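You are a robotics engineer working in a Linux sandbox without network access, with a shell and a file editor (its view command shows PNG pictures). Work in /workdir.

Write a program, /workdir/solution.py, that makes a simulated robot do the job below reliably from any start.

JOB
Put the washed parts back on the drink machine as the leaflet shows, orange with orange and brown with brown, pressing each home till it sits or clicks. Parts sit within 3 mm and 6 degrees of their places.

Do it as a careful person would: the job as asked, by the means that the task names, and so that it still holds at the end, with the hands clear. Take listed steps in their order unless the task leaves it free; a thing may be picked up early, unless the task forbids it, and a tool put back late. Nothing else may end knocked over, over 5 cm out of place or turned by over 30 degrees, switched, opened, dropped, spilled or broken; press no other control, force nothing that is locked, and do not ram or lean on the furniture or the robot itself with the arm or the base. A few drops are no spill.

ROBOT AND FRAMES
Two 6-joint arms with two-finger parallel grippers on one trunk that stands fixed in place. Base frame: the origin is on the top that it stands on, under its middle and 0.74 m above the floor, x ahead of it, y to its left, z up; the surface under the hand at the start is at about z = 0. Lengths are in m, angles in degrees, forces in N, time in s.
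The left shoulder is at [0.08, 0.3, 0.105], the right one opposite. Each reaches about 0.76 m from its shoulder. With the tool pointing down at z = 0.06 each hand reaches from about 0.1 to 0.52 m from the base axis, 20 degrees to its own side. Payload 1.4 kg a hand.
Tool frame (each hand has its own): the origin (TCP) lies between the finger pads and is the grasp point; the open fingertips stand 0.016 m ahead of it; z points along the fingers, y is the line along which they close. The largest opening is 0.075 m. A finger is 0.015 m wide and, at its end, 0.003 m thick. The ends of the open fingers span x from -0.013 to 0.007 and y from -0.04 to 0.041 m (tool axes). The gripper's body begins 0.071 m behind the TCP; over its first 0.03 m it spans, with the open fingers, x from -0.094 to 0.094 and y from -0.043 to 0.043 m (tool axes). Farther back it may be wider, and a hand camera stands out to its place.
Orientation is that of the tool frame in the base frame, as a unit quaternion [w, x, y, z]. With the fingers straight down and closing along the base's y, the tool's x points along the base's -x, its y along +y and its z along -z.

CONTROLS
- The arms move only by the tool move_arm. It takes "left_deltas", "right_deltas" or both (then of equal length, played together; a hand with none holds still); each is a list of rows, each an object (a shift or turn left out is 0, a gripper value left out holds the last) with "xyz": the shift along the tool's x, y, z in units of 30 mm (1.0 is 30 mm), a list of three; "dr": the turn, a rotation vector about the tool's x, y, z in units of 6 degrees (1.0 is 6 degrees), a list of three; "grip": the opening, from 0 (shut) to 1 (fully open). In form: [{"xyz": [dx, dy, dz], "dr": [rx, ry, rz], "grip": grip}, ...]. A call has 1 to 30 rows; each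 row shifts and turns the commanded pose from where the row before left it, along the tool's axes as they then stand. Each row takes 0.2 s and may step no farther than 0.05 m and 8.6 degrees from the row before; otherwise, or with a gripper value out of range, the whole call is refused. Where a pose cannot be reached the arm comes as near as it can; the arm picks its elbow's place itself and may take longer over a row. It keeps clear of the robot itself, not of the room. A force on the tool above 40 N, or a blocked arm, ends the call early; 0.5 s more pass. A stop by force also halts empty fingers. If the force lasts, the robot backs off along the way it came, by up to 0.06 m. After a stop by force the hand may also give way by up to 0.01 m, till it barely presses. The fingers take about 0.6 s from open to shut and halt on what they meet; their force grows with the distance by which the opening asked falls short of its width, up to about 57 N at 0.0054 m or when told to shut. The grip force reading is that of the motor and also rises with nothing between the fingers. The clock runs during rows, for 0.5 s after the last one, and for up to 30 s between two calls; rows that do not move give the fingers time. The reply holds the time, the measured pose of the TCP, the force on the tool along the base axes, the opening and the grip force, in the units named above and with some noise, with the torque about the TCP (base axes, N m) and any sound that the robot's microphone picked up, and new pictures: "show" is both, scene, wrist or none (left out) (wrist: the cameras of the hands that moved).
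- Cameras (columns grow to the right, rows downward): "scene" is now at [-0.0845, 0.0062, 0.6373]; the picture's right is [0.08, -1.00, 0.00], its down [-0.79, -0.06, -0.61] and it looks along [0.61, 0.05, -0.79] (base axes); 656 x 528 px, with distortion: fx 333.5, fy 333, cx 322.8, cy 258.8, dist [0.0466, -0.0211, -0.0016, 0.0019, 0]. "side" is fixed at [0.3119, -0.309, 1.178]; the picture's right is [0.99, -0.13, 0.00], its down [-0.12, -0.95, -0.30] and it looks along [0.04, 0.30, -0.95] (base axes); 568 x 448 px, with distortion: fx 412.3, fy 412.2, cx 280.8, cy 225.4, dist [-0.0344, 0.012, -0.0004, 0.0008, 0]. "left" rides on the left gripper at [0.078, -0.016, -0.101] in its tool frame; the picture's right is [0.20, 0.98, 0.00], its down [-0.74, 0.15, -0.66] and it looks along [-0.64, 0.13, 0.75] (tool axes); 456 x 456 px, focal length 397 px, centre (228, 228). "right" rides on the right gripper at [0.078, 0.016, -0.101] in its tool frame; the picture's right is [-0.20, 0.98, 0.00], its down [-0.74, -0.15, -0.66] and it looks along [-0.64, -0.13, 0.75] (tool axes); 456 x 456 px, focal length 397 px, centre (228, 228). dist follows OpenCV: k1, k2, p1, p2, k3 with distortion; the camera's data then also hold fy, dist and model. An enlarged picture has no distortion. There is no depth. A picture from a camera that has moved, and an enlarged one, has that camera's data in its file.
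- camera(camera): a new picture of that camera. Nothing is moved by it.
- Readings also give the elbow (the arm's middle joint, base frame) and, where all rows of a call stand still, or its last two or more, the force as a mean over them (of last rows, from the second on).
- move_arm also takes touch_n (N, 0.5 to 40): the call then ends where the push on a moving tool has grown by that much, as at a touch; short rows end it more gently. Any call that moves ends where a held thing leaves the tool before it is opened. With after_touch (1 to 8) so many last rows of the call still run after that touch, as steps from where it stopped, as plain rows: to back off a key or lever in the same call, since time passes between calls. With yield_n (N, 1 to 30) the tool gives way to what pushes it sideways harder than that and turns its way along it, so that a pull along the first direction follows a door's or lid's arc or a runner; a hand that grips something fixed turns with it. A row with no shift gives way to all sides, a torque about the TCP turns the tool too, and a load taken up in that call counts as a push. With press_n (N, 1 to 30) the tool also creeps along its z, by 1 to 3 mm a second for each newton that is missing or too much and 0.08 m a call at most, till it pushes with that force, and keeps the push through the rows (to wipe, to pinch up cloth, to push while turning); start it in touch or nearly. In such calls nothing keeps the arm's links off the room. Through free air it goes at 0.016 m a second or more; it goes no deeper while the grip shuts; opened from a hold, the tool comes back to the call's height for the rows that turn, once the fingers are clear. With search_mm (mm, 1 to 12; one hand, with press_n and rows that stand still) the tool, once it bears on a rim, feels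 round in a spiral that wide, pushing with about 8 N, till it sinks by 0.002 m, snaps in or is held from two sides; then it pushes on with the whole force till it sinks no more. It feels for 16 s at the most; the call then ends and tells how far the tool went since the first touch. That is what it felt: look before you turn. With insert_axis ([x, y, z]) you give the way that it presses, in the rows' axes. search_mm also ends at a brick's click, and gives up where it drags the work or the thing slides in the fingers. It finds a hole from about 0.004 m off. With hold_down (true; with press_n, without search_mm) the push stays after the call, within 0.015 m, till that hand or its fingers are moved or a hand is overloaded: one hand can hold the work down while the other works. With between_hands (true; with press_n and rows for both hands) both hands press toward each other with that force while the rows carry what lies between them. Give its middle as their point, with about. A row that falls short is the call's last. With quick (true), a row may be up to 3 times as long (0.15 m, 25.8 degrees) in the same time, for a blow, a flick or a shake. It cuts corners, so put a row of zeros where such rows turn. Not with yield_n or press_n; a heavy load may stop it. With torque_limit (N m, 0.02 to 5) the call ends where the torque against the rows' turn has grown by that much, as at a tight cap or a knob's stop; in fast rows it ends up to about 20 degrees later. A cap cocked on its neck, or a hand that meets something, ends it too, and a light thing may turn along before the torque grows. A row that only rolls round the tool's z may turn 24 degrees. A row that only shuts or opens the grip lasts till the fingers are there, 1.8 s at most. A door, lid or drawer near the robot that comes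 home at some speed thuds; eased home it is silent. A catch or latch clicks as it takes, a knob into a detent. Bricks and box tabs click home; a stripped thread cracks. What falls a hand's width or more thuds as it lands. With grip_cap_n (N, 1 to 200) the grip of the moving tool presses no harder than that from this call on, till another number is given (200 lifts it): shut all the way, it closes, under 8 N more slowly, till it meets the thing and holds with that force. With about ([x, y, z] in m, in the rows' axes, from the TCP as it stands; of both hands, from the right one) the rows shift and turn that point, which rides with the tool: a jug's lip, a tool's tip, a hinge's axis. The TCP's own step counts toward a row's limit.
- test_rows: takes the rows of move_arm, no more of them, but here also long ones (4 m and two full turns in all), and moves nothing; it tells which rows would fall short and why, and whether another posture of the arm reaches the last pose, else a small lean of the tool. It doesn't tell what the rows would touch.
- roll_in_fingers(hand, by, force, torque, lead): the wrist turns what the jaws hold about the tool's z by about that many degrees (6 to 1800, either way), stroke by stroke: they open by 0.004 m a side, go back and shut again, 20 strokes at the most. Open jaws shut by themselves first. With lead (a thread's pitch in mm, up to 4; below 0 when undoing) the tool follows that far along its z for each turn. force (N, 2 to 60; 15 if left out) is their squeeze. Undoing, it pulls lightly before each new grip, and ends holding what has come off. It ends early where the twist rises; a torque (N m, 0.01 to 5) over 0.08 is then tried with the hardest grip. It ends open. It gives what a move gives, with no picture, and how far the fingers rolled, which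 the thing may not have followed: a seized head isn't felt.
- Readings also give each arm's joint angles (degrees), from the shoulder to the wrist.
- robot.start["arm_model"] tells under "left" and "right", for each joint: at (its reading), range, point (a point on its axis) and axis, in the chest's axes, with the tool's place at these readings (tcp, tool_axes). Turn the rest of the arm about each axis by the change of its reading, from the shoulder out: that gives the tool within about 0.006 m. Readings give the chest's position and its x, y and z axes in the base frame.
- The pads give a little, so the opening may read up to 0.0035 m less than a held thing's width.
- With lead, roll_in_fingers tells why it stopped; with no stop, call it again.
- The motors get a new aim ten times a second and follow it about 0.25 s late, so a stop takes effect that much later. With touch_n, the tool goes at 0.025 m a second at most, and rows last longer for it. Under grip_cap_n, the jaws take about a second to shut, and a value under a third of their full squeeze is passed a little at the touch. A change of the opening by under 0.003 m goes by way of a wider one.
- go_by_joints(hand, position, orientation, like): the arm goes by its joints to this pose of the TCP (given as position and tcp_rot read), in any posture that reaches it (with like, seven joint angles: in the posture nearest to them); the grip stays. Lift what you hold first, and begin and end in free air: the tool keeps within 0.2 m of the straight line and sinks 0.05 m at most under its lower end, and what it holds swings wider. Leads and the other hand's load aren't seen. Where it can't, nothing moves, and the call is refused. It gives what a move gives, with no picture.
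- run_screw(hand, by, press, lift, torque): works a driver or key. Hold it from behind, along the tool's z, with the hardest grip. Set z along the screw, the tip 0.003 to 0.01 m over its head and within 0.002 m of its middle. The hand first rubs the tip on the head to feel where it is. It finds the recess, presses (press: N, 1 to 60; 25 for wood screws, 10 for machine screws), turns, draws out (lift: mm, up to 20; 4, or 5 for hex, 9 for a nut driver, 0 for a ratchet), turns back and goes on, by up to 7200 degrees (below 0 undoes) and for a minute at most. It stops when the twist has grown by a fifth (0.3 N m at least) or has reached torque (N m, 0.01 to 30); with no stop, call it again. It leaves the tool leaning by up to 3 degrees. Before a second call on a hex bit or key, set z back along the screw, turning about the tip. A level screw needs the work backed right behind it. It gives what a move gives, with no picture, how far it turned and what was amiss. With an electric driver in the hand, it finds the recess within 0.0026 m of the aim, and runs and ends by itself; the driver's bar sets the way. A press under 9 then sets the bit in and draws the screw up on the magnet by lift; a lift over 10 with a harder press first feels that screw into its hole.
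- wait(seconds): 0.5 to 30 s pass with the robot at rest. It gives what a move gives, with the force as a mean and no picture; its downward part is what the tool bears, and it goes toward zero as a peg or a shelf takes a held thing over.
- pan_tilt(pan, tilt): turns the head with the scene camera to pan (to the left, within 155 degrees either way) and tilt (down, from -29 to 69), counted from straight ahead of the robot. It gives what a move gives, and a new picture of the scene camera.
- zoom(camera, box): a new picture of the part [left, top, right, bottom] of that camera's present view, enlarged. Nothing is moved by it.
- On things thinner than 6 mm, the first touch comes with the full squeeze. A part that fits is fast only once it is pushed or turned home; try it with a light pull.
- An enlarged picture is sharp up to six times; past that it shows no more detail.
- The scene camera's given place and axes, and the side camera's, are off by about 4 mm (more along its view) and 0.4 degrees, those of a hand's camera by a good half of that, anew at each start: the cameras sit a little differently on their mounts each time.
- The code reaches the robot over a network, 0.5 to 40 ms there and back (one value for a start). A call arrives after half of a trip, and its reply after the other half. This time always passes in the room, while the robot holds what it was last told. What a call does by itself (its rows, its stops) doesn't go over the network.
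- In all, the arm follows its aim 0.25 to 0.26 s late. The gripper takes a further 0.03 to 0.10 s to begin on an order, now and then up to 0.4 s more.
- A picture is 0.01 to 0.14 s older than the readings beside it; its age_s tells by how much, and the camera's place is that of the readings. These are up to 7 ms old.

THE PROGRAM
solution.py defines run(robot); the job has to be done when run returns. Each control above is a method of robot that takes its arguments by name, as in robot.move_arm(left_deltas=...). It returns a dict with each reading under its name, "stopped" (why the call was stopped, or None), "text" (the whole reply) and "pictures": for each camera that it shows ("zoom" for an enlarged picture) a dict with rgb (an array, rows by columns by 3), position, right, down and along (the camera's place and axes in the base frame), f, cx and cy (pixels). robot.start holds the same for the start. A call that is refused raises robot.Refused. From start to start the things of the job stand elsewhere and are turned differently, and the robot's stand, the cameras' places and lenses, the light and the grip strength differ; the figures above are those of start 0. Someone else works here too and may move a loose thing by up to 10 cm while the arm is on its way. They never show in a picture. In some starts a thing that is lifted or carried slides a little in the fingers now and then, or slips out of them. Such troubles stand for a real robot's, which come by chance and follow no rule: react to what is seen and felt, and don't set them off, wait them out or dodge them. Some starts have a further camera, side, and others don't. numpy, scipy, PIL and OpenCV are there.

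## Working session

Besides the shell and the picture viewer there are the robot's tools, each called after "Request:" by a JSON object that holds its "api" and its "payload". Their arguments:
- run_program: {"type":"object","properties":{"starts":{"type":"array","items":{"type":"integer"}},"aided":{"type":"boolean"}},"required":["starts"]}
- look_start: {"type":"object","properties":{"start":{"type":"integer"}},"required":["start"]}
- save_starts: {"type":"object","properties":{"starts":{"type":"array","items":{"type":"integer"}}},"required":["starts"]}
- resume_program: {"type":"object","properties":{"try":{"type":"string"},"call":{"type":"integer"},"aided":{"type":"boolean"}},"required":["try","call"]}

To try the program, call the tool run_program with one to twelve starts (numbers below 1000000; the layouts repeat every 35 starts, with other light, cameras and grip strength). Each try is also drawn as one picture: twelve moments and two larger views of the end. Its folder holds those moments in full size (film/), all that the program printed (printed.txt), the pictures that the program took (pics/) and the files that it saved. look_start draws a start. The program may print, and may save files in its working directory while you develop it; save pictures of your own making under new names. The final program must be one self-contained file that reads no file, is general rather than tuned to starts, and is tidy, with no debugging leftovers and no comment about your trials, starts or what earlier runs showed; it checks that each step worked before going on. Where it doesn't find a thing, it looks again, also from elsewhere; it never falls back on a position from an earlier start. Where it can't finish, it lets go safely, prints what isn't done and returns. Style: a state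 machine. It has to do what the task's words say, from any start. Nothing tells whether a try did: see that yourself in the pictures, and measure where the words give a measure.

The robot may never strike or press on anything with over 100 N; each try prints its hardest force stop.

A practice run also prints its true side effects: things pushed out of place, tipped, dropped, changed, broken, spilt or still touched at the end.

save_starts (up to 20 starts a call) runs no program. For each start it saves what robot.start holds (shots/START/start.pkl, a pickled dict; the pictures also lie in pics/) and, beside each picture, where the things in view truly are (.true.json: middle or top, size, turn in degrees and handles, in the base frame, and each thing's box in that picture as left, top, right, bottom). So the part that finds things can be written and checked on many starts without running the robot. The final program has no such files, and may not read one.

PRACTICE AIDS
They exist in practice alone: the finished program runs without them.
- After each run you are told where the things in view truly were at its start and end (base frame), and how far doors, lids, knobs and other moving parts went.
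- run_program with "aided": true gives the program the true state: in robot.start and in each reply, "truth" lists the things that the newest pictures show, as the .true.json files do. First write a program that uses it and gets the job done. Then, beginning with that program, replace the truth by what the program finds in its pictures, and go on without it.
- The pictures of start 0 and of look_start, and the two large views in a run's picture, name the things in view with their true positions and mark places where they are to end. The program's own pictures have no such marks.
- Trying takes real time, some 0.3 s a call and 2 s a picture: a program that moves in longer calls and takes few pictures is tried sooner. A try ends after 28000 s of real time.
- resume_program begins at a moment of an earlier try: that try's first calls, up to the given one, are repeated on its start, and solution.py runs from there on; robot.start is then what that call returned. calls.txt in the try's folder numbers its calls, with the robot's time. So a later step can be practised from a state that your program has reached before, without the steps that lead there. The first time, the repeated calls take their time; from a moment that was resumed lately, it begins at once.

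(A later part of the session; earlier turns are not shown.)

```bash
cd /workdir && cat src/40_vision* src/80_bench*
```

```text
# --------------------------------------------------------------------------
# Vision: fitting the edges of the shapes to those in the pictures
# --------------------------------------------------------------------------

def camera_pose(picture):
    axes = np.array([picture["right"], picture["down"], picture["along"]], float).T
    return pose(Rotation.from_matrix(axes).as_matrix(), picture["position"])


class View(Frame):
    """A picture freed of distortion, taken by a camera that rides on a frame."""

    def __init__(self, picture, parent):
        super().__init__(None, parent)
        self.focal = np.array([picture["f"], picture.get("fy", picture["f"])], float)
        self.centre = np.array([picture["cx"], picture["cy"]], float)
        self.rgb = np.asarray(picture["rgb"], np.float32)
        self.size = np.array(self.rgb.shape[1::-1])
        if "dist" in picture:
            lens = np.diag([*self.focal, 1.0])
            lens[:2, 2] = self.centre
            maps = cv2.initUndistortRectifyMap(lens, np.asarray(picture["dist"], float), None, lens,
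                                               tuple(map(int, self.size)), cv2.CV_32FC1)
            self.rgb = cv2.remap(self.rgb, *maps, cv2.INTER_LINEAR, borderMode=cv2.BORDER_REPLICATE)
        self.slopes = {}

    def pixels(self, local):
        return local[..., :2] / np.maximum(local[..., 2:], 1e-3) * self.focal + self.centre - 0.5

    def project(self, points):
        return self.pixels(carry(inverse(self.world), points))

    def rays(self, pixels):
        flat = (pixels + 0.5 - self.centre) / self.focal
        return unit(np.c_[flat, np.ones(len(flat))]) @ self.world[:3, :3].T

    def shows(self, pixels, border=3):
        return ((pixels >= border) & (pixels <= self.size - 1 - border)).all(-1)

    def within(self, bodies):
        """Those of some bodies that may be in the picture."""
        local = carry_each(inverse(self.world) @ np.array([body.world for body in bodies]),
                           np.array([body.shape.bounds for body in bodies]))
        scaled = local[..., :2] * self.focal + local[..., 2:] * self.centre
        beyond = np.dstack([scaled < 0, scaled > local[..., 2:] * self.size]).all(1).any(1)
        return [body for body, out in zip(bodies, beyond) if not out]

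    def slope(self, blur):
        """Colour gradients across and down the picture, relative to the brightness there."""
        if blur not in self.slopes:
            smooth = cv2.GaussianBlur(self.rgb, (0, 0), blur)
            level = cv2.GaussianBlur(self.rgb.mean(2), (0, 0), 2 * blur + 3)[..., None] + 25
            parts = [cv2.Sobel(smooth, cv2.CV_32F, dx, 1 - dx) for dx in (1, 0)]
            self.slopes[blur] = np.dstack(parts) * np.float32(np.hypot(blur, 1.0) * 2.5 / 8) / level
        return self.slopes[blur]


def enlarged(robot, camera, whole, point, factor):
    """A sharper picture of the surroundings of a point, out of a camera's whole view."""
    half = whole.size / np.clip(factor, 1.01, 6) / 2
    middle = np.clip(whole.project(point), half, whole.size - half)
    reply = robot.zoom(camera=camera, box=[float(v) for v in (*middle - half, *middle + half)])
    return View(reply["pictures"]["zoom"], whole.parent)


class Edges:
    """Points on the edges of a body that a view should show, and the colour step at each."""

    def __init__(self, view, body, scene, gap=5.0):
        self.view, self.body = view, body
        to_view = inverse(view.world) @ body.world
        points, ways = body.shape.edges(inverse(to_view)[:3, 3])
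        local = carry(to_view, points)
        pixels = view.pixels(local)
        step = view.pixels(carry(to_view, points + ways * EDGE_STEP)) - pixels
        length = np.minimum(np.linalg.norm(step, axis=1), gap)
        due = np.diff(np.floor(np.cumsum(length) / gap), prepend=0) > 0
        index = np.flatnonzero(due & view.shows(pixels) & (local[:, 2] > 0.03))
        across = unit(step[index])[:, ::-1] * [1, -1]
        eye = view.world[:3, 3]
        sides = np.vstack([pixels[index] + across * offset for offset in (0, -0.9, 0.9)])
        depth, normal, colour = (a.reshape(3, len(index), *a.shape[1:])
                                 for a in trace(scene, eye, view.rays(sides)))
        distance = np.linalg.norm(local[index], axis=1)
        clear = (depth[0] > distance - 0.7 * MM) & (depth[1:].min(0) > distance - 6 * MM)
        real = ((abs(depth[1] - depth[2]) > 3 * MM) | ((normal[1] * normal[2]).sum(1) < 0.85)
                | (colour[1] != colour[2]).any(1))
        tone = colour * (0.62 + 0.38 * np.clip(normal[..., 2:], -0.3, 1))
        rise = (tone[2] - tone[1]) / ((tone[2] + tone[1]).mean(1, keepdims=True) / 2 + 25)
        known = (colour[1:, :, 0] >= 0).all(0)
        signed = known & (np.linalg.norm(rise, axis=1) > 0.3)
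        keep = clear & real
        self.index = index[keep]
        self.points, self.across, self.signed = points[self.index], across[keep], signed[keep]
        tint = unit(np.where(signed[:, None], rise, 1.0))[keep]
        along = self.across[:, ::-1] * [-1, 1]
        self.probes = np.stack([(way[:, :, None] * tint[:, None]).reshape(-1, 6)
                                for way in (self.across, along)], -1).astype(np.float32)
        self.metres = distance[keep] / view.focal[0]

    def __len__(self):
        return len(self.points)

    def local(self):
        return carry(inverse(self.view.world) @ self.body.world, self.points)

    def contrast(self, slopes):
        """How well gradients (points by trials by 6) agree with the expected edges."""
        both = slopes @ self.probes
        rise = both[..., 0]
        rise = np.maximum(rise, -rise * np.where(self.signed, 0.2, 1.0).astype(np.float32)[:, None])
        return np.maximum(rise - 0.7 * abs(both[..., 1]), 0)

    def match(self, reach):
        """The likeliest edge within reach of each point: its pixel and its strength."""
        blur = 1.0 if reach < 6 else 1.6
        offsets = np.arange(-np.ceil(reach) - 1, np.ceil(reach) + 1.1, 0.5 if reach < 6 else 1.0)
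        pixels = self.view.pixels(self.local())
        grid = (pixels[:, None] + offsets[:, None] * self.across[:, None]).astype(np.float32)
        rise = self.contrast(cv2.remap(self.view.slope(blur), grid, None, cv2.INTER_LINEAR))
        before, middle, after = rise[:, :-2], rise[:, 1:-1], rise[:, 2:]
        merit = strength(middle) * ((middle >= before) & (middle > after))
        best = (merit * np.exp(-(offsets[1:-1] / reach) ** 2 * 1.5)).argmax(1)
        rows = np.arange(len(self))
        before, middle, after = before[rows, best], middle[rows, best], after[rows, best]
        fine = np.clip((before - after) / (2 * np.minimum(before + after - 2 * middle, -1e-6)), -0.5, 0.5)
        offset = offsets[1:-1][best] + fine * (offsets[1] - offsets[0])
        return pixels + offset[:, None] * self.across, merit[rows, best]

    def misses(self, targets):
        return ((targets - self.view.pixels(self.local())) * self.across).sum(1)

    def jacobian(self, frame):
        """How each point moves across its edge as a frame moves along its own axes."""
        sign = self.body.rides_on(frame) - self.view.rides_on(frame)
        if not sign:
            return np.zeros((len(self), 6))
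        local = self.local()
        scaled = self.across * self.view.focal / local[:, 2:]
        push = np.c_[scaled, -(scaled * local[:, :2]).sum(1) / local[:, 2]]
        to_frame = inverse(frame.world) @ self.view.world
        push = push @ to_frame[:3, :3].T
        return sign * np.c_[push, np.cross(carry(to_frame, local), push)]

    def agreement(self):
        """Per point, from 0 to 1: is there an edge just where it is expected?"""
        targets, merit = self.match(2.5)
        return merit * np.exp(-0.5 * (self.misses(targets) / np.hypot(0.9, 0.4 * MM / self.metres)) ** 2)


def strength(rise):
    return rise * rise / (rise * rise + 0.01)


def edge_sets(views, bodies, scene, gap=5.0):
    sets = []
    for view in views:
        shown = view.within(scene)
        sets += [Edges(view, body, shown, gap) for body in bodies if body in shown]
    return [edges for edges in sets if len(edges) > 2]


def agreement(sets):
    return float(np.concatenate([edges.agreement() for edges in sets]).mean()) if sets else 0.0


def refine(sets, priors, reaches):
    """Move the frames in priors {frame: (expected pose, covariance)} till the edges lie on the pictures' own.

    Returns the covariance that remains for each frame."""
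    frames = list(priors)
    stiffness = np.linalg.inv(block_diag(*(priors[frame][1] for frame in frames)))
    for reach in reaches:
        matches = [edges.match(reach) for edges in sets]
        for _ in range(2):
            normal = stiffness.copy()
            pull = stiffness @ np.concatenate([difference(frame.local, priors[frame][0]) for frame in frames])
            for edges, (targets, merit) in zip(sets, matches):
                miss = edges.misses(targets)
                noise = np.hypot(0.6, 0.25 * MM / edges.metres)
                weight = merit / (1 + (miss / np.maximum(noise, reach / 3)) ** 2) ** 2 / noise ** 2 / 3
                jacobian = np.hstack([edges.jacobian(frame) for frame in frames])
                normal += jacobian.T @ (jacobian * weight[:, None])
                pull += jacobian.T @ (weight * miss)
            for frame, step in zip(frames, np.linalg.solve(normal, pull).reshape(-1, 6)):
                frame.local = frame.local @ motion(step)
    left = np.linalg.inv(normal)
    return {frame: left[6 * i:6 * i + 6, 6 * i:6 * i + 6] for i, frame in enumerate(frames)}


def lattice(x=None, y=None, z=None, roll=None, pitch=None, yaw=None):
    """All motions on a grid: a (limit, step) for each shift (mm) and turn (degrees) that varies."""
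    axes = [np.arange(-int(r[0] / r[1]), int(r[0] / r[1]) + 1) * r[1] if r else [0.0]
            for r in (x, y, z, roll, pitch, yaw)]
    twists = np.stack(np.meshgrid(*axes, indexing="ij"), -1)
    moves = np.tile(np.eye(4), (*twists.shape[:-1], 1, 1))
    turned = Rotation.from_rotvec(twists[..., 3:].reshape(-1, 3) * DEG).as_matrix()
    moves[..., :3, :3] = turned.reshape(*twists.shape[:-1], 3, 3)
    moves[..., :3, 3] = twists[..., :3] * MM
    return moves


def sweep(sets, frame, grid, blur):
    """The motions of a frame, out of a grid, that meet more edges than their neighbours; the best first."""
    trials = grid.reshape(-1, 4, 4)
    total = np.zeros(len(trials))
    for edges in sets:
        view = edges.view
        if edges.body.rides_on(frame) == view.rides_on(frame):
            continue
        moves = trials if edges.body.rides_on(frame) else np.linalg.inv(trials)
        moves = (inverse(view.world) @ frame.world @ moves @ inverse(frame.world) @ edges.body.world)
        points = np.c_[edges.points, np.ones(len(edges))].astype(np.float32)
        slopes = view.slope(blur).reshape(-1, 6)
        for first in range(0, len(trials), 1000):
            some = moves[first:first + 1000, :3].astype(np.float32)
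            pixels = view.pixels((points @ some.reshape(-1, 4).T).reshape(len(edges), -1, 3))
            cells = np.clip(pixels + 0.5, 0, view.size - 1).astype(np.int32)
            merit = strength(edges.contrast(slopes[cells[..., 1] * view.size[0] + cells[..., 0]]) / 2)
            total[first:first + 1000] += np.where(view.shows(pixels, 0), merit, 0.15).sum(0)
    peaks = np.flatnonzero(total == maximum_filter(total.reshape(grid.shape[:-2]), 3).ravel())
    return trials[peaks[np.argsort(-total[peaks])]]


def settle_on(views, bodies, scene, priors, frame, moves, gap=7.0):
    """Refine from each of some motions of a frame, and keep the outcome that agrees best."""
    before = {each: each.local for each in priors}
    outcomes = []
    for move in moves:
        for each in priors:
            each.local = before[each] @ move if each is frame else before[each]
        sets = edge_sets(views, bodies, scene, gap)
        refine(sets, priors, (9, 7, 5, 3))
        outcomes.append((agreement(sets), {each: each.local for each in priors}))
    score, best = max(outcomes, key=lambda outcome: outcome[0])
    for each in priors:
        each.local = best[each]
    return score


# --------------------------------------------------------------------------
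# The bench: all that is known of where things are, and how it is found out
# --------------------------------------------------------------------------

def lying(xy, yaw):
    return spread(xy, xy, 0.05, 0.02, 0.02, yaw)


class Bench:
    def __init__(self, robot):
        self.robot = robot
        self.arms = {side: Arm(robot, side) for side in SIDES}
        self.machine = Body("machine", machine_shape(), shift(300))
        self.table = Body("table", table_shape(), None, self.machine)
        self.fixtures = [self.table, Body("others", keep_out_shape(), None, self.machine), Body("trunk", trunk_shape())]
        self.mats = {side: Body("mat", mat_shape(side)) for side in SIDES}
        self.parts = [Part(kind, side, self.mats[side]) for kind in KINDS for side in kind.sides]
        self.head, self.overview = Frame(), None

    @property
    def things(self):
        return [self.machine, *self.mats.values(), *self.parts]

    @property
    def scene(self):
        return [self.table, *self.things, *(body for arm in self.arms.values() for body in arm.bodies)]

    def standing(self, *but):
        """All but the arms and what they hold."""
        return [body for body in self.fixtures + self.things
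                if body not in but and not any(body.rides_on(arm.hand) for arm in self.arms.values())]

    def obstacles(self, arm, *but):
        return self.standing(*but) + self.arms[-arm.side].bodies

    def zoom(self, point, factor):
        return enlarged(self.robot, "scene", self.overview, point, factor)

    def survey(self):
        """Find the machine and the two mats with the head's camera."""
        picture = self.robot.pan_tilt(pan=0, tilt=52)["pictures"]["scene"]
        self.head.local = camera_pose(picture)
        self.overview = View(picture, self.head)
        scene = [self.table]
        for frame in (self.machine, *self.mats.values()):
            if frame is not self.machine:
                frame.local = self.machine.local @ shift(110, 275 * (1 if frame is self.mats[LEFT] else -1))
            bodies = [body for body in self.things if body.rides_on(frame)]
            scene += bodies
            grid = lattice((130, 5), (160 if frame is self.machine else 80, 5), yaw=(12, 3))
            moves = sweep(edge_sets([self.overview], bodies, scene, 8), frame, grid, 1.3)
            settle_on([self.overview], bodies, scene, {frame: (frame.local, lying(200, 20))}, frame, moves[:4])
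        views = [self.zoom(frame.middle, 3) for frame in (self.machine, *self.mats.values())]
        priors = {frame: (frame.local, lying(10, 3)) for frame in (self.machine, *self.mats.values())}
        priors[self.head] = (self.head.local, spread(4, 4, 6, 0.4, 0.4, 0.4))
        for reaches in ((12, 8, 5), (5, 4, 3)):
            sets = edge_sets(views, self.things, self.scene, 10)
            refine(sets, priors, reaches)
        self.seen = sets

    def onlookers(self, watcher, subject):
        """Enlarged pictures of a part from the head and from the other hand, and the doubt about their places."""
        span = np.linalg.norm(subject.shape.high - subject.shape.low) + 80 * MM
        views = [enlarged(self.robot, camera, whole, subject.middle,
                          np.linalg.norm(subject.middle - whole.world[:3, 3]) * whole.size[1] / whole.focal[1] / span)
                 for camera, whole in ((watcher.name, watcher.view), ("scene", self.overview))]
        priors = {watcher.hand: (watcher.hand.local, watcher.doubt() + spread(0.5, 0.5, 0.5, 0.1, 0.1, 0.1)),
                  self.head: (self.head.local, spread(0.5, 0.5, 0.5, 0.05, 0.05, 0.05))}
        marks = [body for body in self.standing(subject) if body.rides_on(self.machine)]
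        sets = edge_sets(views, marks, self.scene, 8)
        grid = watcher.eye.local @ lattice(roll=(2, 0.1), pitch=(2, 0.1)) @ inverse(watcher.eye.local)
        watcher.hand.local = watcher.hand.local @ sweep(sets, watcher.hand, grid, 2.5)[0]
        refine(sets, priors, (9, 6, 4))
        return views, priors

    def look(self, arm, subject=None, watcher=None):
        """Find the hand among the things that its camera shows, and with it the part that it is busy with."""
        view, hand = arm.picture(), arm.hand
        held = subject is not None and subject.parent is hand
        doubt = 4 * arm.doubt() + spread(1, 1, 1, 0.3, 0.3, 0.3)
        views, priors = [view], {hand: (hand.local, doubt)}
        marks = [body for body in self.things if not body.rides_on(hand)]
        sigma = np.sqrt(np.diag(seen_from(arm.eye.local, doubt)))
        swing = min(1.5 * (sigma[3:5].max() + sigma[:2].max() / 0.2) / DEG, 13)
        grid = lattice(roll=(swing, 0.5), pitch=(swing, 0.5), yaw=(min(1.5 * sigma[5] / DEG, 6), 1.5))
        moves = sweep(edge_sets([view], marks, self.scene, 10), hand, arm.eye.local @ grid @ inverse(arm.eye.local), 2.5)
        moves = list(moves[:6 if swing > 6 else 2])
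        if held:
            slack = spread(2, 0.7, 2, 1, 2, 1) if watcher else spread(0.3, 0.7, 0.3, 1, 1, 1)
            priors[subject] = (subject.taken, seen_from(inverse(PAD) @ subject.local, slack))
        if watcher:
            others, cameras = self.onlookers(watcher, subject)
            views += others
            if held:
                reach = np.clip(2 * np.sqrt(np.trace(doubt[:3, :3])) / MM, 8, 22)
                grid = lattice(*[(reach, reach / 9)] * 3)
                moves += list(sweep(edge_sets(others, [subject], self.scene, 10), hand, grid, 2)[:2])
        settle_on(views, self.things if watcher else marks, self.scene, priors, hand, moves, 10 if watcher else 7)
        if watcher:
            priors.update(cameras)
        priors.update({mat: (mat.local, lying(0.5, 0.2)) for mat in self.mats.values()})
        if subject is not None and not held:
            priors[subject] = (subject.local, subject.doubt)
        left = self.fit(views, priors)
        if held and self.sight(subject) < min(0.55, subject.clear - 0.06) and self.find_in_hand(views, subject):
            priors[subject] = (subject.taken, priors[subject][1])
            left = self.fit(views, priors)
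        if held:
            subject.clear = self.sight(subject)
        if held and watcher:
            subject.taken = subject.local
        elif subject is not None and not held:
            subject.doubt = left[subject] + lying(0.2, 0.3)
        score = agreement([edges for edges in self.seen if edges.body in marks])
        if score > 0.4:
            arm.learn(left[hand])
        else:
            arm.reckon()
        return score

    def fit(self, views, priors):
        self.views, self.seen = views, edge_sets(views, self.things, self.scene, 4.5 + len(views) / 2)
        return refine(self.seen, priors, (7, 5, 3, 3))

    def find_in_hand(self, views, part):
        """Whether a held part is found to have slid between the fingers."""
        before, score, pad = part.local, self.sight(part), inverse(part.local) @ PAD
        grid = pad @ lattice((12, 1.5), None, (12, 1.5), pitch=(21, 1.5)) @ inverse(pad)
        moves = sweep(edge_sets(views, [part], self.scene, 10), part, grid, 2.5)
        priors = {part: (part.local, seen_from(inverse(pad), spread(8, 0.7, 8, 2, 12, 2)))}
        slid = settle_on(views, [part], self.scene, priors, part, moves[:3]) > score + 0.12
        part.local = part.taken = part.local if slid else before
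        return slid

    def inspect(self, part):
        """Whether the last pictures show a part better elsewhere near its place; it is then put there."""
        before, score = part.local, self.sight(part)
        tip = min(300 * MM / np.linalg.norm(part.shape.high - part.shape.low), 5)
        grid = shift(z=4) @ lattice((4, 2), (4, 2), (6, 2), (3 * tip, tip), (3 * tip, tip))
        moves = sweep(edge_sets(self.views, [part], self.scene, 12), part, grid, 2.5)
        priors = {part: (part.local, spread(6, 6, 6, 8, 8, 4))}
        settle_on(self.views, [part], self.scene, priors, part, moves[:3])
        self.seen = edge_sets(self.views, self.things, self.scene, 6)
        astray = self.sight(part) > score + 0.05
        part.local = part.local if astray else before
        return astray

    def search(self, part):
        """Put a part that has been moved where the head's camera shows it best; tells how well that agrees."""
        views = [self.zoom(part.middle, 3)]
        grid = lattice((114, 3), (114, 3), yaw=None if part.kind.turns == ROUND else (24, 6))
        moves = sweep(edge_sets(views, [part], [self.table, part], 7), part, grid, 2.5)
        priors = {part: (part.local, spread(200, 200, 2, 0.1, 0.1, 30))}
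        score = settle_on(views, [part], self.scene, priors, part, [np.eye(4), *moves[:8]], 5)
        self.seen = edge_sets(views, [part], self.scene)
        part.doubt = spread(4, 4, 2, 0.1, 0.1, 4)
        return score

    def missing(self, parts):
        """Those of some parts that the last look should have shown and did not."""
        return [part for part in parts
                if sum(len(edges) for edges in self.seen if edges.body is part) > 30 and self.sight(part) < 0.25]

    def sight(self, part):
        """How well the last look agreed with where a part is thought to be."""
        return agreement([edges for edges in self.seen if edges.body is part])

    def find_fingers(self, arm):
        """Find how the hand's camera sits on its mount, from the fingers in its picture."""
        view = arm.picture()
        priors = {arm.eye: (arm.eye.local, spread(2, 2, 2, 0.3, 0.3, 0.3))}
        for reaches in ((9, 6, 4), (4, 3)):
            self.seen = edge_sets([view], arm.fingers, arm.fingers)
            refine(self.seen, priors, reaches)
        return agreement(self.seen)
```

```bash
cd /workdir && cat src/70_planning* src/85_grasps* && cat src/30_shapes*
```

```text
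# --------------------------------------------------------------------------
# Planning: postures and ways that keep clear of things
# --------------------------------------------------------------------------

LEVERS = np.array([0.4, 0.4, 0.35, 0.25, 0.2, 0.12])
MARGINS = ((24, 0.15), (18, 0.1), (13, 0.05), (9, 0.02), (7, 0.0))


def outline_beads(shape, count=60):
    """Points that outline a shape, as spheres of no size."""
    points = np.vstack([line[0] for line in shape.lines] + [piece.core() for piece in shape.turned])
    chosen, far = [], np.full(len(points), FAR)
    for _ in range(count):
        chosen.append(points[far.argmax()])
        far = np.minimum(far, np.linalg.norm(points - chosen[-1], axis=1))
    return np.c_[chosen, np.zeros(count)]


class Room:
    """The gaps between an arm, with its fingers so far open and perhaps a load, and some bodies."""

    def __init__(self, arm, bodies, opening, load=None):
        self.arm, self.bodies = arm, bodies
        self.hand = hand_beads(arm.eye.local, opening * MM)
        self.bulk = self.hand[self.hand[:, 3] > 10 * MM]
        if load is not None:
            spheres = place_beads(load.local, outline_beads(load.shape))
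            self.hand, self.bulk = np.vstack([self.hand, spheres]), np.vstack([self.bulk, spheres])

    def leeway(self, q):
        return self.arm.chain.leeway(q - self.arm.offsets.at(q))

    def gaps(self, q):
        frames = self.arm.chain.links(q)
        spheres = [place_beads(frames[-1], self.hand)] + [place_beads(frames[i], LINK_BEADS[i]) for i in (2, 3)]
        own = carry_each(np.linalg.inv(frames[1]) @ frames[-1], self.bulk[:, :3])
        own[..., 2] -= np.clip(own[..., 2], 0, UPPER_ARM * MM)
        own = (np.linalg.norm(own, axis=-1) - self.bulk[:, 3] - 45 * MM).min(-1)
        return np.minimum(clearance(np.concatenate(spheres, -2), self.bodies), own)

    def strain(self, poses):
        """How near each pose of the hand comes to a joint's end or to touching; infinite where it gets there."""
        q = self.arm.chain.joints(poses)
        leeway, strain = self.leeway(q), np.full(q.shape[:-1], np.inf)
        able = leeway > 2
        if able.any():
            gaps = self.gaps(q[able]) / MM
            strain[able] = np.where(gaps > 1, 6 / (leeway[able] - 1) + 4 / np.maximum(gaps - 0.5, 0.5), np.inf)
        return strain

    def route(self, goal):
        """A path of joint angles to a posture, clear by a margin that shrinks toward tight ends."""
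        if not np.isfinite(goal).all():
            raise Trouble("the pose is out of reach")
        chain, ends = self.arm.chain, np.array([self.arm.q, goal])
        slack, leeway = self.gaps(ends) - 1.5 * MM, min(self.leeway(ends).min() - 1, 4)

        def fits(q):
            near = np.linalg.norm((q[:, None] - ends) * LEVERS, axis=-1)
            wanted = np.minimum((slack + growth * near).min(1), margin * MM)
            return (self.gaps(q) > wanted) & (self.leeway(q) > leeway)

        def passable(a, b):
            return fits(np.linspace(a, b, int(np.linalg.norm((a - b) * LEVERS) / (9 * MM)) + 3)[1:-1]).all()

        random, nodes = np.random.default_rng(0), np.zeros((0, 6))
        exits = [shift(*np.multiply(way, far)) @ tool for tool in chain.tool(ends) for far in (20, 45, 80, 130, 190)
                 for way in ((0, 0, 1), (-0.5, 0, 0.9), (-1, 0, 0.2), (0, 0.7, 0.7), (0, -0.7, 0.7))]
        for margin, growth in MARGINS:
            if passable(*ends):
                return ends
            fresh = chain.joints(np.vstack([exits, scattered(chain, ends, 700, random)]))
            fresh = fresh[self.leeway(fresh) > leeway]
            nodes = np.vstack([ends, np.unique(np.vstack([nodes[2:], fresh[fits(fresh)][:220]]), axis=0)])
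            path = shortest(nodes, passable)
            if path is not None:
                return path
        raise Trouble("no free way was found")


def scattered(chain, ends, count, random):
    """Poses of the hand between two postures, moved some way and mostly up."""
    share = np.clip(random.uniform(-0.3, 1.3, (count, 1)), 0, 1)
    reach = random.uniform(0.015, 0.15, (count, 1))
    steps = (random.normal(size=(count, 6)) * [0.7, 0.7, 0.7, 1.5, 2, 2] + [-0.3, 0, 0.7, 0, -1, 0]) * reach
    tools = chain.tool(ends[0] + share * (ends[1] - ends[0]))
    tools[:, :3, :3] = Rotation.from_rotvec(steps[:, 3:]).as_matrix() @ tools[:, :3, :3]
    tools[:, :3, 3] += steps[:, :3]
    return tools


def shortest(nodes, passable):
    """A way from the first posture to the second by short steps between the others, with corners cut; or None."""
    lengths = np.linalg.norm((nodes[:, None] - nodes) * LEVERS, axis=-1)
    near = lengths.argsort(1).argsort(1) <= np.where(np.arange(len(nodes)) < 2, 25, 10)[:, None]
    lengths, free = np.where(near | near.T, lengths + 5 * lengths ** 2, 0), set()
    for _ in range(200):
        before = dijkstra(lengths, True, 1, return_predecessors=True)[1]
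        if before[0] < 0:
            return None
        way = [0]
        while way[-1] != 1:
            way.append(before[way[-1]])
        for i, j in set(zip(way, way[1:])) - free:
            if passable(nodes[i], nodes[j]):
                free.add((i, j))
            else:
                lengths[i, j] = lengths[j, i] = 0
        if free >= set(zip(way, way[1:])):
            path, kept = nodes[way], [0]
            while kept[-1] < len(path) - 1:
                later = range(len(path) - 1, kept[-1] + 1, -1)
                kept.append(next((i for i in later if passable(path[kept[-1]], path[i])), kept[-1] + 1))
            return path[kept]
    return None


# --------------------------------------------------------------------------
# Choosing a hand and a grip for a part, and a spot where it can change grips
# --------------------------------------------------------------------------

@dataclass
class Grasp:
    strain: float
    arm: Arm
    grip: np.ndarray            # the hand's pose in the part's frame
    lean: np.ndarray            # how the part leans once it is gripped
    spot: np.ndarray = None     # where it is set down first, if it cannot go straight home


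class Planner:
    def __init__(self, bench, part):
        self.bench, self.part, self.kind = bench, part, part.kind
        self.rooms = {side: Room(arm, bench.standing(part), part.kind.opening) for side, arm in bench.arms.items()}
        self.grips = part.kind.alike[:, None] @ part.kind.grips
        pads = (part.kind.grips @ PAD)[:, :2, 3]
        self.lever = np.linalg.norm(pads - part.shape.middle[:2], axis=1) * part.kind.weight * 15

    def lifting(self, side, places, grips):
        """The strain of gripping the part at places and lifting it."""
        hands = places @ grips
        return self.rooms[side].strain(hands) + self.rooms[side].strain(shift(z=15) @ hands)

    def placing(self, side, grips):
        """The strain of putting the part in."""
        home = self.bench.machine.world @ self.part.home
        return sum(self.rooms[side].strain(home @ station @ grips) for station in (self.kind.before(10), self.kind.rest))

    def grasp(self):
        """The easiest way to take the part home, straight if that is possible."""
        picks, puts, straight = [], [], []
        for side, arm in self.bench.arms.items():
            leans = self.part.world @ self.kind.leans[:, None, None]
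            pick = self.lifting(side, leans, self.grips) + (np.arange(len(leans)) > 0)[:, None, None] + self.lever
            put = self.placing(side, self.grips).min(0) + (side != self.part.side)
            for i in range(len(put)):
                lean, alike = np.unravel_index(pick[..., i].argmin(), pick.shape[:2])
                picks.append(Grasp(pick[lean, alike, i], arm, self.grips[alike, i], self.kind.leans[lean]))
                puts.append(Grasp(put[i] + self.lever[i], arm, self.kind.grips[i], np.eye(4)))
                straight.append(replace(picks[-1], strain=picks[-1].strain + put[i]))
        best = easiest(straight, 1)
        if not best or best[0].strain > 8:
            best = easiest(best + self.by_way_of_table(easiest(picks, 8), easiest(filter(self.above_table, puts), 6)), 1)
        if not best:
            raise Trouble("no grip reaches it")
        return best[0]

    def above_table(self, grasp):
        spheres = place_beads(grasp.grip, self.rooms[grasp.arm.side].bulk)
        return (spheres[:, 2] - spheres[:, 3]).min() > self.part.shape.low[2] + 3 * MM

    def spots(self):
        """Free places on the table before the machine and the mats."""
        foot = -self.part.shape.low[2] / MM
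        places = np.array([shift(x, y, foot) @ spin(z=yaw)
                           for x, y, yaw in product(range(40, 241, 20), range(-360, 361, 30), range(-180, 180, 15))])
        beside = [body for body in self.bench.standing(self.part) if body is not self.bench.table]
        gaps = clearance(place_beads(places, outline_beads(self.part.shape, 24)), beside) / MM
        return places[gaps > 12], 20 / (gaps[gaps > 12] - 5)

    def by_way_of_table(self, picks, puts):
        """Grasps that bring the part to a spot from which one of the other grips takes it home."""
        if not picks or not puts:
            return []
        spots, tight = self.spots()
        leeways = [np.array([g.arm.chain.leeway(g.arm.chain.joints(spots @ g.grip)) for g in grasps])
                   for grasps in (picks, puts)]
        likely = np.argsort(tight + 12 / np.maximum(np.minimum(leeways[0].max(0), leeways[1].max(0)), 0.1))[:300]
        spots, tight = spots[likely], tight[likely]
        first, second = (np.array([g.strain + self.lifting(g.arm.side, spots, g.grip) for g in grasps])
                         for grasps in (picks, puts))
        total = first[:, None] + second + tight + 2
        for i, j, k in zip(*np.unravel_index(np.argsort(total.ravel())[:200], total.shape)):
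            if self.kind.stands or self.apart(picks[i], puts[j], spots[k]):
                return [replace(picks[i], strain=total[i, j, k], spot=spots[k])]
        return []

    def apart(self, giver, taker, spot):
        """Whether two hands can hold the part at the same time."""
        ghost = giver.arm.ghost(giver.arm.chain.joints(spot @ giver.grip))
        hands = np.array([spot @ taker.grip, shift(z=35) @ spot @ taker.grip])
        return giver.arm is not taker.arm and (
            Room(taker.arm, ghost, self.kind.opening).gaps(taker.arm.chain.joints(hands)) > 8 * MM).all()


def easiest(grasps, count):
    return sorted((grasp for grasp in grasps if np.isfinite(grasp.strain)), key=lambda grasp: grasp.strain)[:count]
# --------------------------------------------------------------------------
# The machine, its parts and the hand (mm; x away from the robot, z up)
# --------------------------------------------------------------------------

DARK, BLACK, GREY = (66, 66, 72), (25, 25, 25), (48, 48, 46)
WHITE, STEEL, WOOD = (215, 218, 215), (125, 127, 138), (125, 100, 65)
GREEN, BLUE, SLATE, BEECH = (65, 155, 95), (60, 115, 185), (118, 135, 140), (200, 182, 130)
LEFT, RIGHT = 1, -1
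SIDES = (LEFT, RIGHT)
NAMES = {LEFT: "left", RIGHT: "right"}
TINT = {LEFT: (235, 130, 35), RIGHT: (105, 58, 48)}


def both(half, middle=0.0):
    return middle - half, middle + half


def tray(xs, half, zs, wall, colour, y=0.0):
    """Four walls round a rectangle."""
    return [box((xs[0], xs[0] + wall), both(half, y), zs, colour),
            box((xs[1] - wall, xs[1]), both(half, y), zs, colour),
            *(box(xs, (y + s * half, y + s * (half - wall)), zs, colour) for s in SIDES)]


def machine_shape():
    pieces = [box((36.3, 169.5), both(109.9), (0, 171.9), DARK),
              box((-46, 36.3), both(109.9), (115, 124.6), DARK),
              box((-69, 36.3), both(109.9), (0, 7.8), DARK)]
    for s in SIDES:
        rail = [(-69, 109.9), (-69, 101.2), (-55.8, 96.1), (36.3, 96.1), (36.3, 109.9)]
        pieces += [Turned([(0, 124.65), (7.5, 124.65)], BLACK, (0, 50 * s, 0)),
                   box((56.1, 146.4), both(22.1, 50 * s), (171, 172), TINT[s]),
                   *tray((42.2, 160.5), 32.3, (171.9, 178.3), 3.2, DARK, 50 * s),
                   box((-46, -30.5), (100.8 * s, 109.9 * s), (124.6, 160), DARK),
                   box((-46, -41.2), (94.3 * s, 100.8 * s), (124.6, 160), DARK),
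                   box((-35.1, -30.5), (94.3 * s, 100.8 * s), (124.6, 160), DARK),
                   Block([(x, y * s, z) for x, y in rail for z in (7.8, 17.6)], DARK)]
    return Shape(*pieces)


def mat_shape(side):
    pieces = [box((-180, 190), (-133 * side, 156.4 * side), (0, 8), SLATE),
              box(both(13.3, -140), both(13.3, 57 * side), (8, 28.3), WOOD),
              box(both(15.3, -140), both(15.3, -10 * side), (8, 20), WOOD)]
    for x in (-40, 40):
        pieces.append(box(both(3.9, x), both(12.2, -73 * side), (8, 15), WOOD))
        pieces += [box(both(3.9, x), both(1.9, 10.3 * s - 73 * side), (15, 22.6), WOOD) for s in SIDES]
    if side == RIGHT:
        pieces += tray(both(106.7, 25), 8.9, (8, 23.5), 5.7, WOOD, 113)
    return Shape(*pieces)


def pan_shape(side):
    return Shape(box(both(47.5), both(95), (0, 3), STEEL), *tray(both(47.5), 95, (0, 17.4), 2.4, STEEL),
                 *(box(both(45.1), (84.5 * s, 92.6 * s), (3, 10.2), STEEL) for s in SIDES))


def grille_shape(side):
    slots = [box(both(33.5), both(1.5, s * (15.1 + 11.3 * i)), (2, 3.05), UNKNOWN) for s in SIDES for i in range(7)]
    return Shape(box(both(43.6), both(91), (0, 3), STEEL), box(both(36), both(1.4), (3, 20.6), STEEL), *slots)


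def nozzle_shape(side):
    return Shape(Turned([(0, 0), (5, 0), (7, 3), (7, 20.6), (13.3, 20.6), (13.3, 31.7), (9.2, 31.7), (9.2, 22.9),
                         (3.9, 22.9), (3.9, 1)], BLUE))


def funnel_shape(side):
    return Shape(Turned([(0, 0), (6.6, 0), (8.6, 3), (8.6, 9), (26.9, 22.7), (26.9, 36.8), (23.6, 36.8), (23.6, 22.6),
                         (5, 11), (5, 1)], WHITE))


def trap_shape(side):
    return Shape(Turned([(14.3, 0), (23, 0), (23, 5), (26.9, 5), (26.9, 14.6), (14.3, 14.6), (14.3, 0.01)], GREEN))


def canister_shape(side):
    spout, wide = (-69.9, -40.2), both(17.1)
    pieces = [*tray((-40.2, 69.6), 28, (0, 80), 2.9, WHITE), box((-39, 68.5), both(27), (1, 30), WHITE, plain=True),
              box(spout, wide, (8.7, 15), WHITE), box((-69.9, -60.5), wide, (31.8, 45.2), WHITE),
              box((-49.6, -40.2), wide, (31.8, 45.2), WHITE), box((-40.3, -39), both(22), (55.3, 74.1), TINT[side])]
    for s in SIDES:
        pieces += [box(spout, (8.5 * s, 17.1 * s), (15, 31.8), WHITE),
                   box((-60.5, -49.6), (6.5 * s, 17.1 * s), (31.8, 45.2), WHITE),
                   box((-25.4, 55), (27 * s, 28.1 * s), (40, 68.2), TINT[side])]
    return Shape(*pieces)


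def auger_shape(side):
    return Shape(Turned([(0, -75.3), (7.4, -75.3), (7.4, -54), (0, -54)], BLACK, axis="x"),
                 Turned([(7, -54), (7, 65)], UNKNOWN, axis="x", plain=True),
                 Turned([(6.9, 65), (2.5, 75.7), (0, 75.7)], DARK, axis="x"))


def chute_shape(side):
    tint = TINT[side]
    return Shape(box(both(24.8), both(20.4), (38.3, 42.9), tint), box((-24.8, -22.1), both(20.4), (0, 38.3), tint),
                 box(both(5, 14.8), both(5.9), (28.9, 38.3), tint, plain=True),
                 *(box((-24.8, 10.6), (17.7 * s, 20.4 * s), (0, 38.3), tint) for s in SIDES))


def lid_shape(side):
    tint = TINT[side]
    return Shape(box(both(55.9), both(28.7), (5, 8), tint), box(both(23.9), both(6.5), (8, 20.2), tint),
                 box(both(50.8), both(23.9), (0, 5), tint))


def panel_shape(side):
    discs = [Turned([(0, -2.7), (11, -2.7)], TINT[s], (-50 * s, 0, 35), "y") for s in SIDES]
    return Shape(box(both(100), both(2.5), (0, 54.8), WHITE), *discs)


def finger_shape(s):
    def section(z, xs, ys):
        return [(x, s * y, z) for x in xs for y in ys]

    tip, knee = section(16, (-7.2, 5.2), (0, 2.2)), section(-13.1, (-30, 6.1), (0.3, 6.8))
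    root = section(-56.6, (-67.3, 6.8), (2.7, 24.6))
    foot = section(-56, (-72, 9), (1, 25)) + section(-72, (-88, 9), (1, 25))
    return Shape(Block(tip + knee, GREY), Block(knee + root, GREY), Block(foot, UNKNOWN, plain=True))


def hand_shape(mount):
    """The gripper's body, and the camera on its bracket."""
    camera = carry(mount, box(both(15), both(15), (-30, -2), UNKNOWN).corners) / MM
    ends = np.array([(-15, 0, -128), camera.mean(0) - [4, 0, 0]])
    bracket = [end + [0, y, z] for end in ends for y in both(7) for z in both(7)]
    return Shape(box((-94, 8), both(44), (-97, -71), UNKNOWN, plain=True), post(32, (-200, -97), (-44, 0, 0)),
                 Block(camera, UNKNOWN, plain=True), Block(bracket, UNKNOWN, plain=True))


def post(radius, heights, at=(0, 0, 0)):
    low, high = heights
    return Turned([(0, low), (radius, low), (radius, high), (0, high)], UNKNOWN, at, plain=True)


def trunk_shape():
    """The robot's mast and the feet of its arms."""
    return Shape(post(52, (0, 50)), post(30, (50, 500), (-15, 0, 0)),
                 *(post(45, (0, 140), (60, 300 * s, 0)) for s in SIDES),
                 *(box((22, 98), both(105, 300 * s), (0, 5), UNKNOWN, plain=True) for s in SIDES))


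def table_shape():
    return Shape(box((-360, 570), (-1200, 455), (-20, 0), BEECH, plain=True))


def keep_out_shape():
    """The room behind and beside the mats, where other things stand."""
    return Shape(box((362, 600), both(280), (0, 140), UNKNOWN, plain=True),
                 box((390, 600), both(280), (0, 600), UNKNOWN, plain=True),
                 box((10, 200), (-800, -480), (0, 70), UNKNOWN, plain=True))
```

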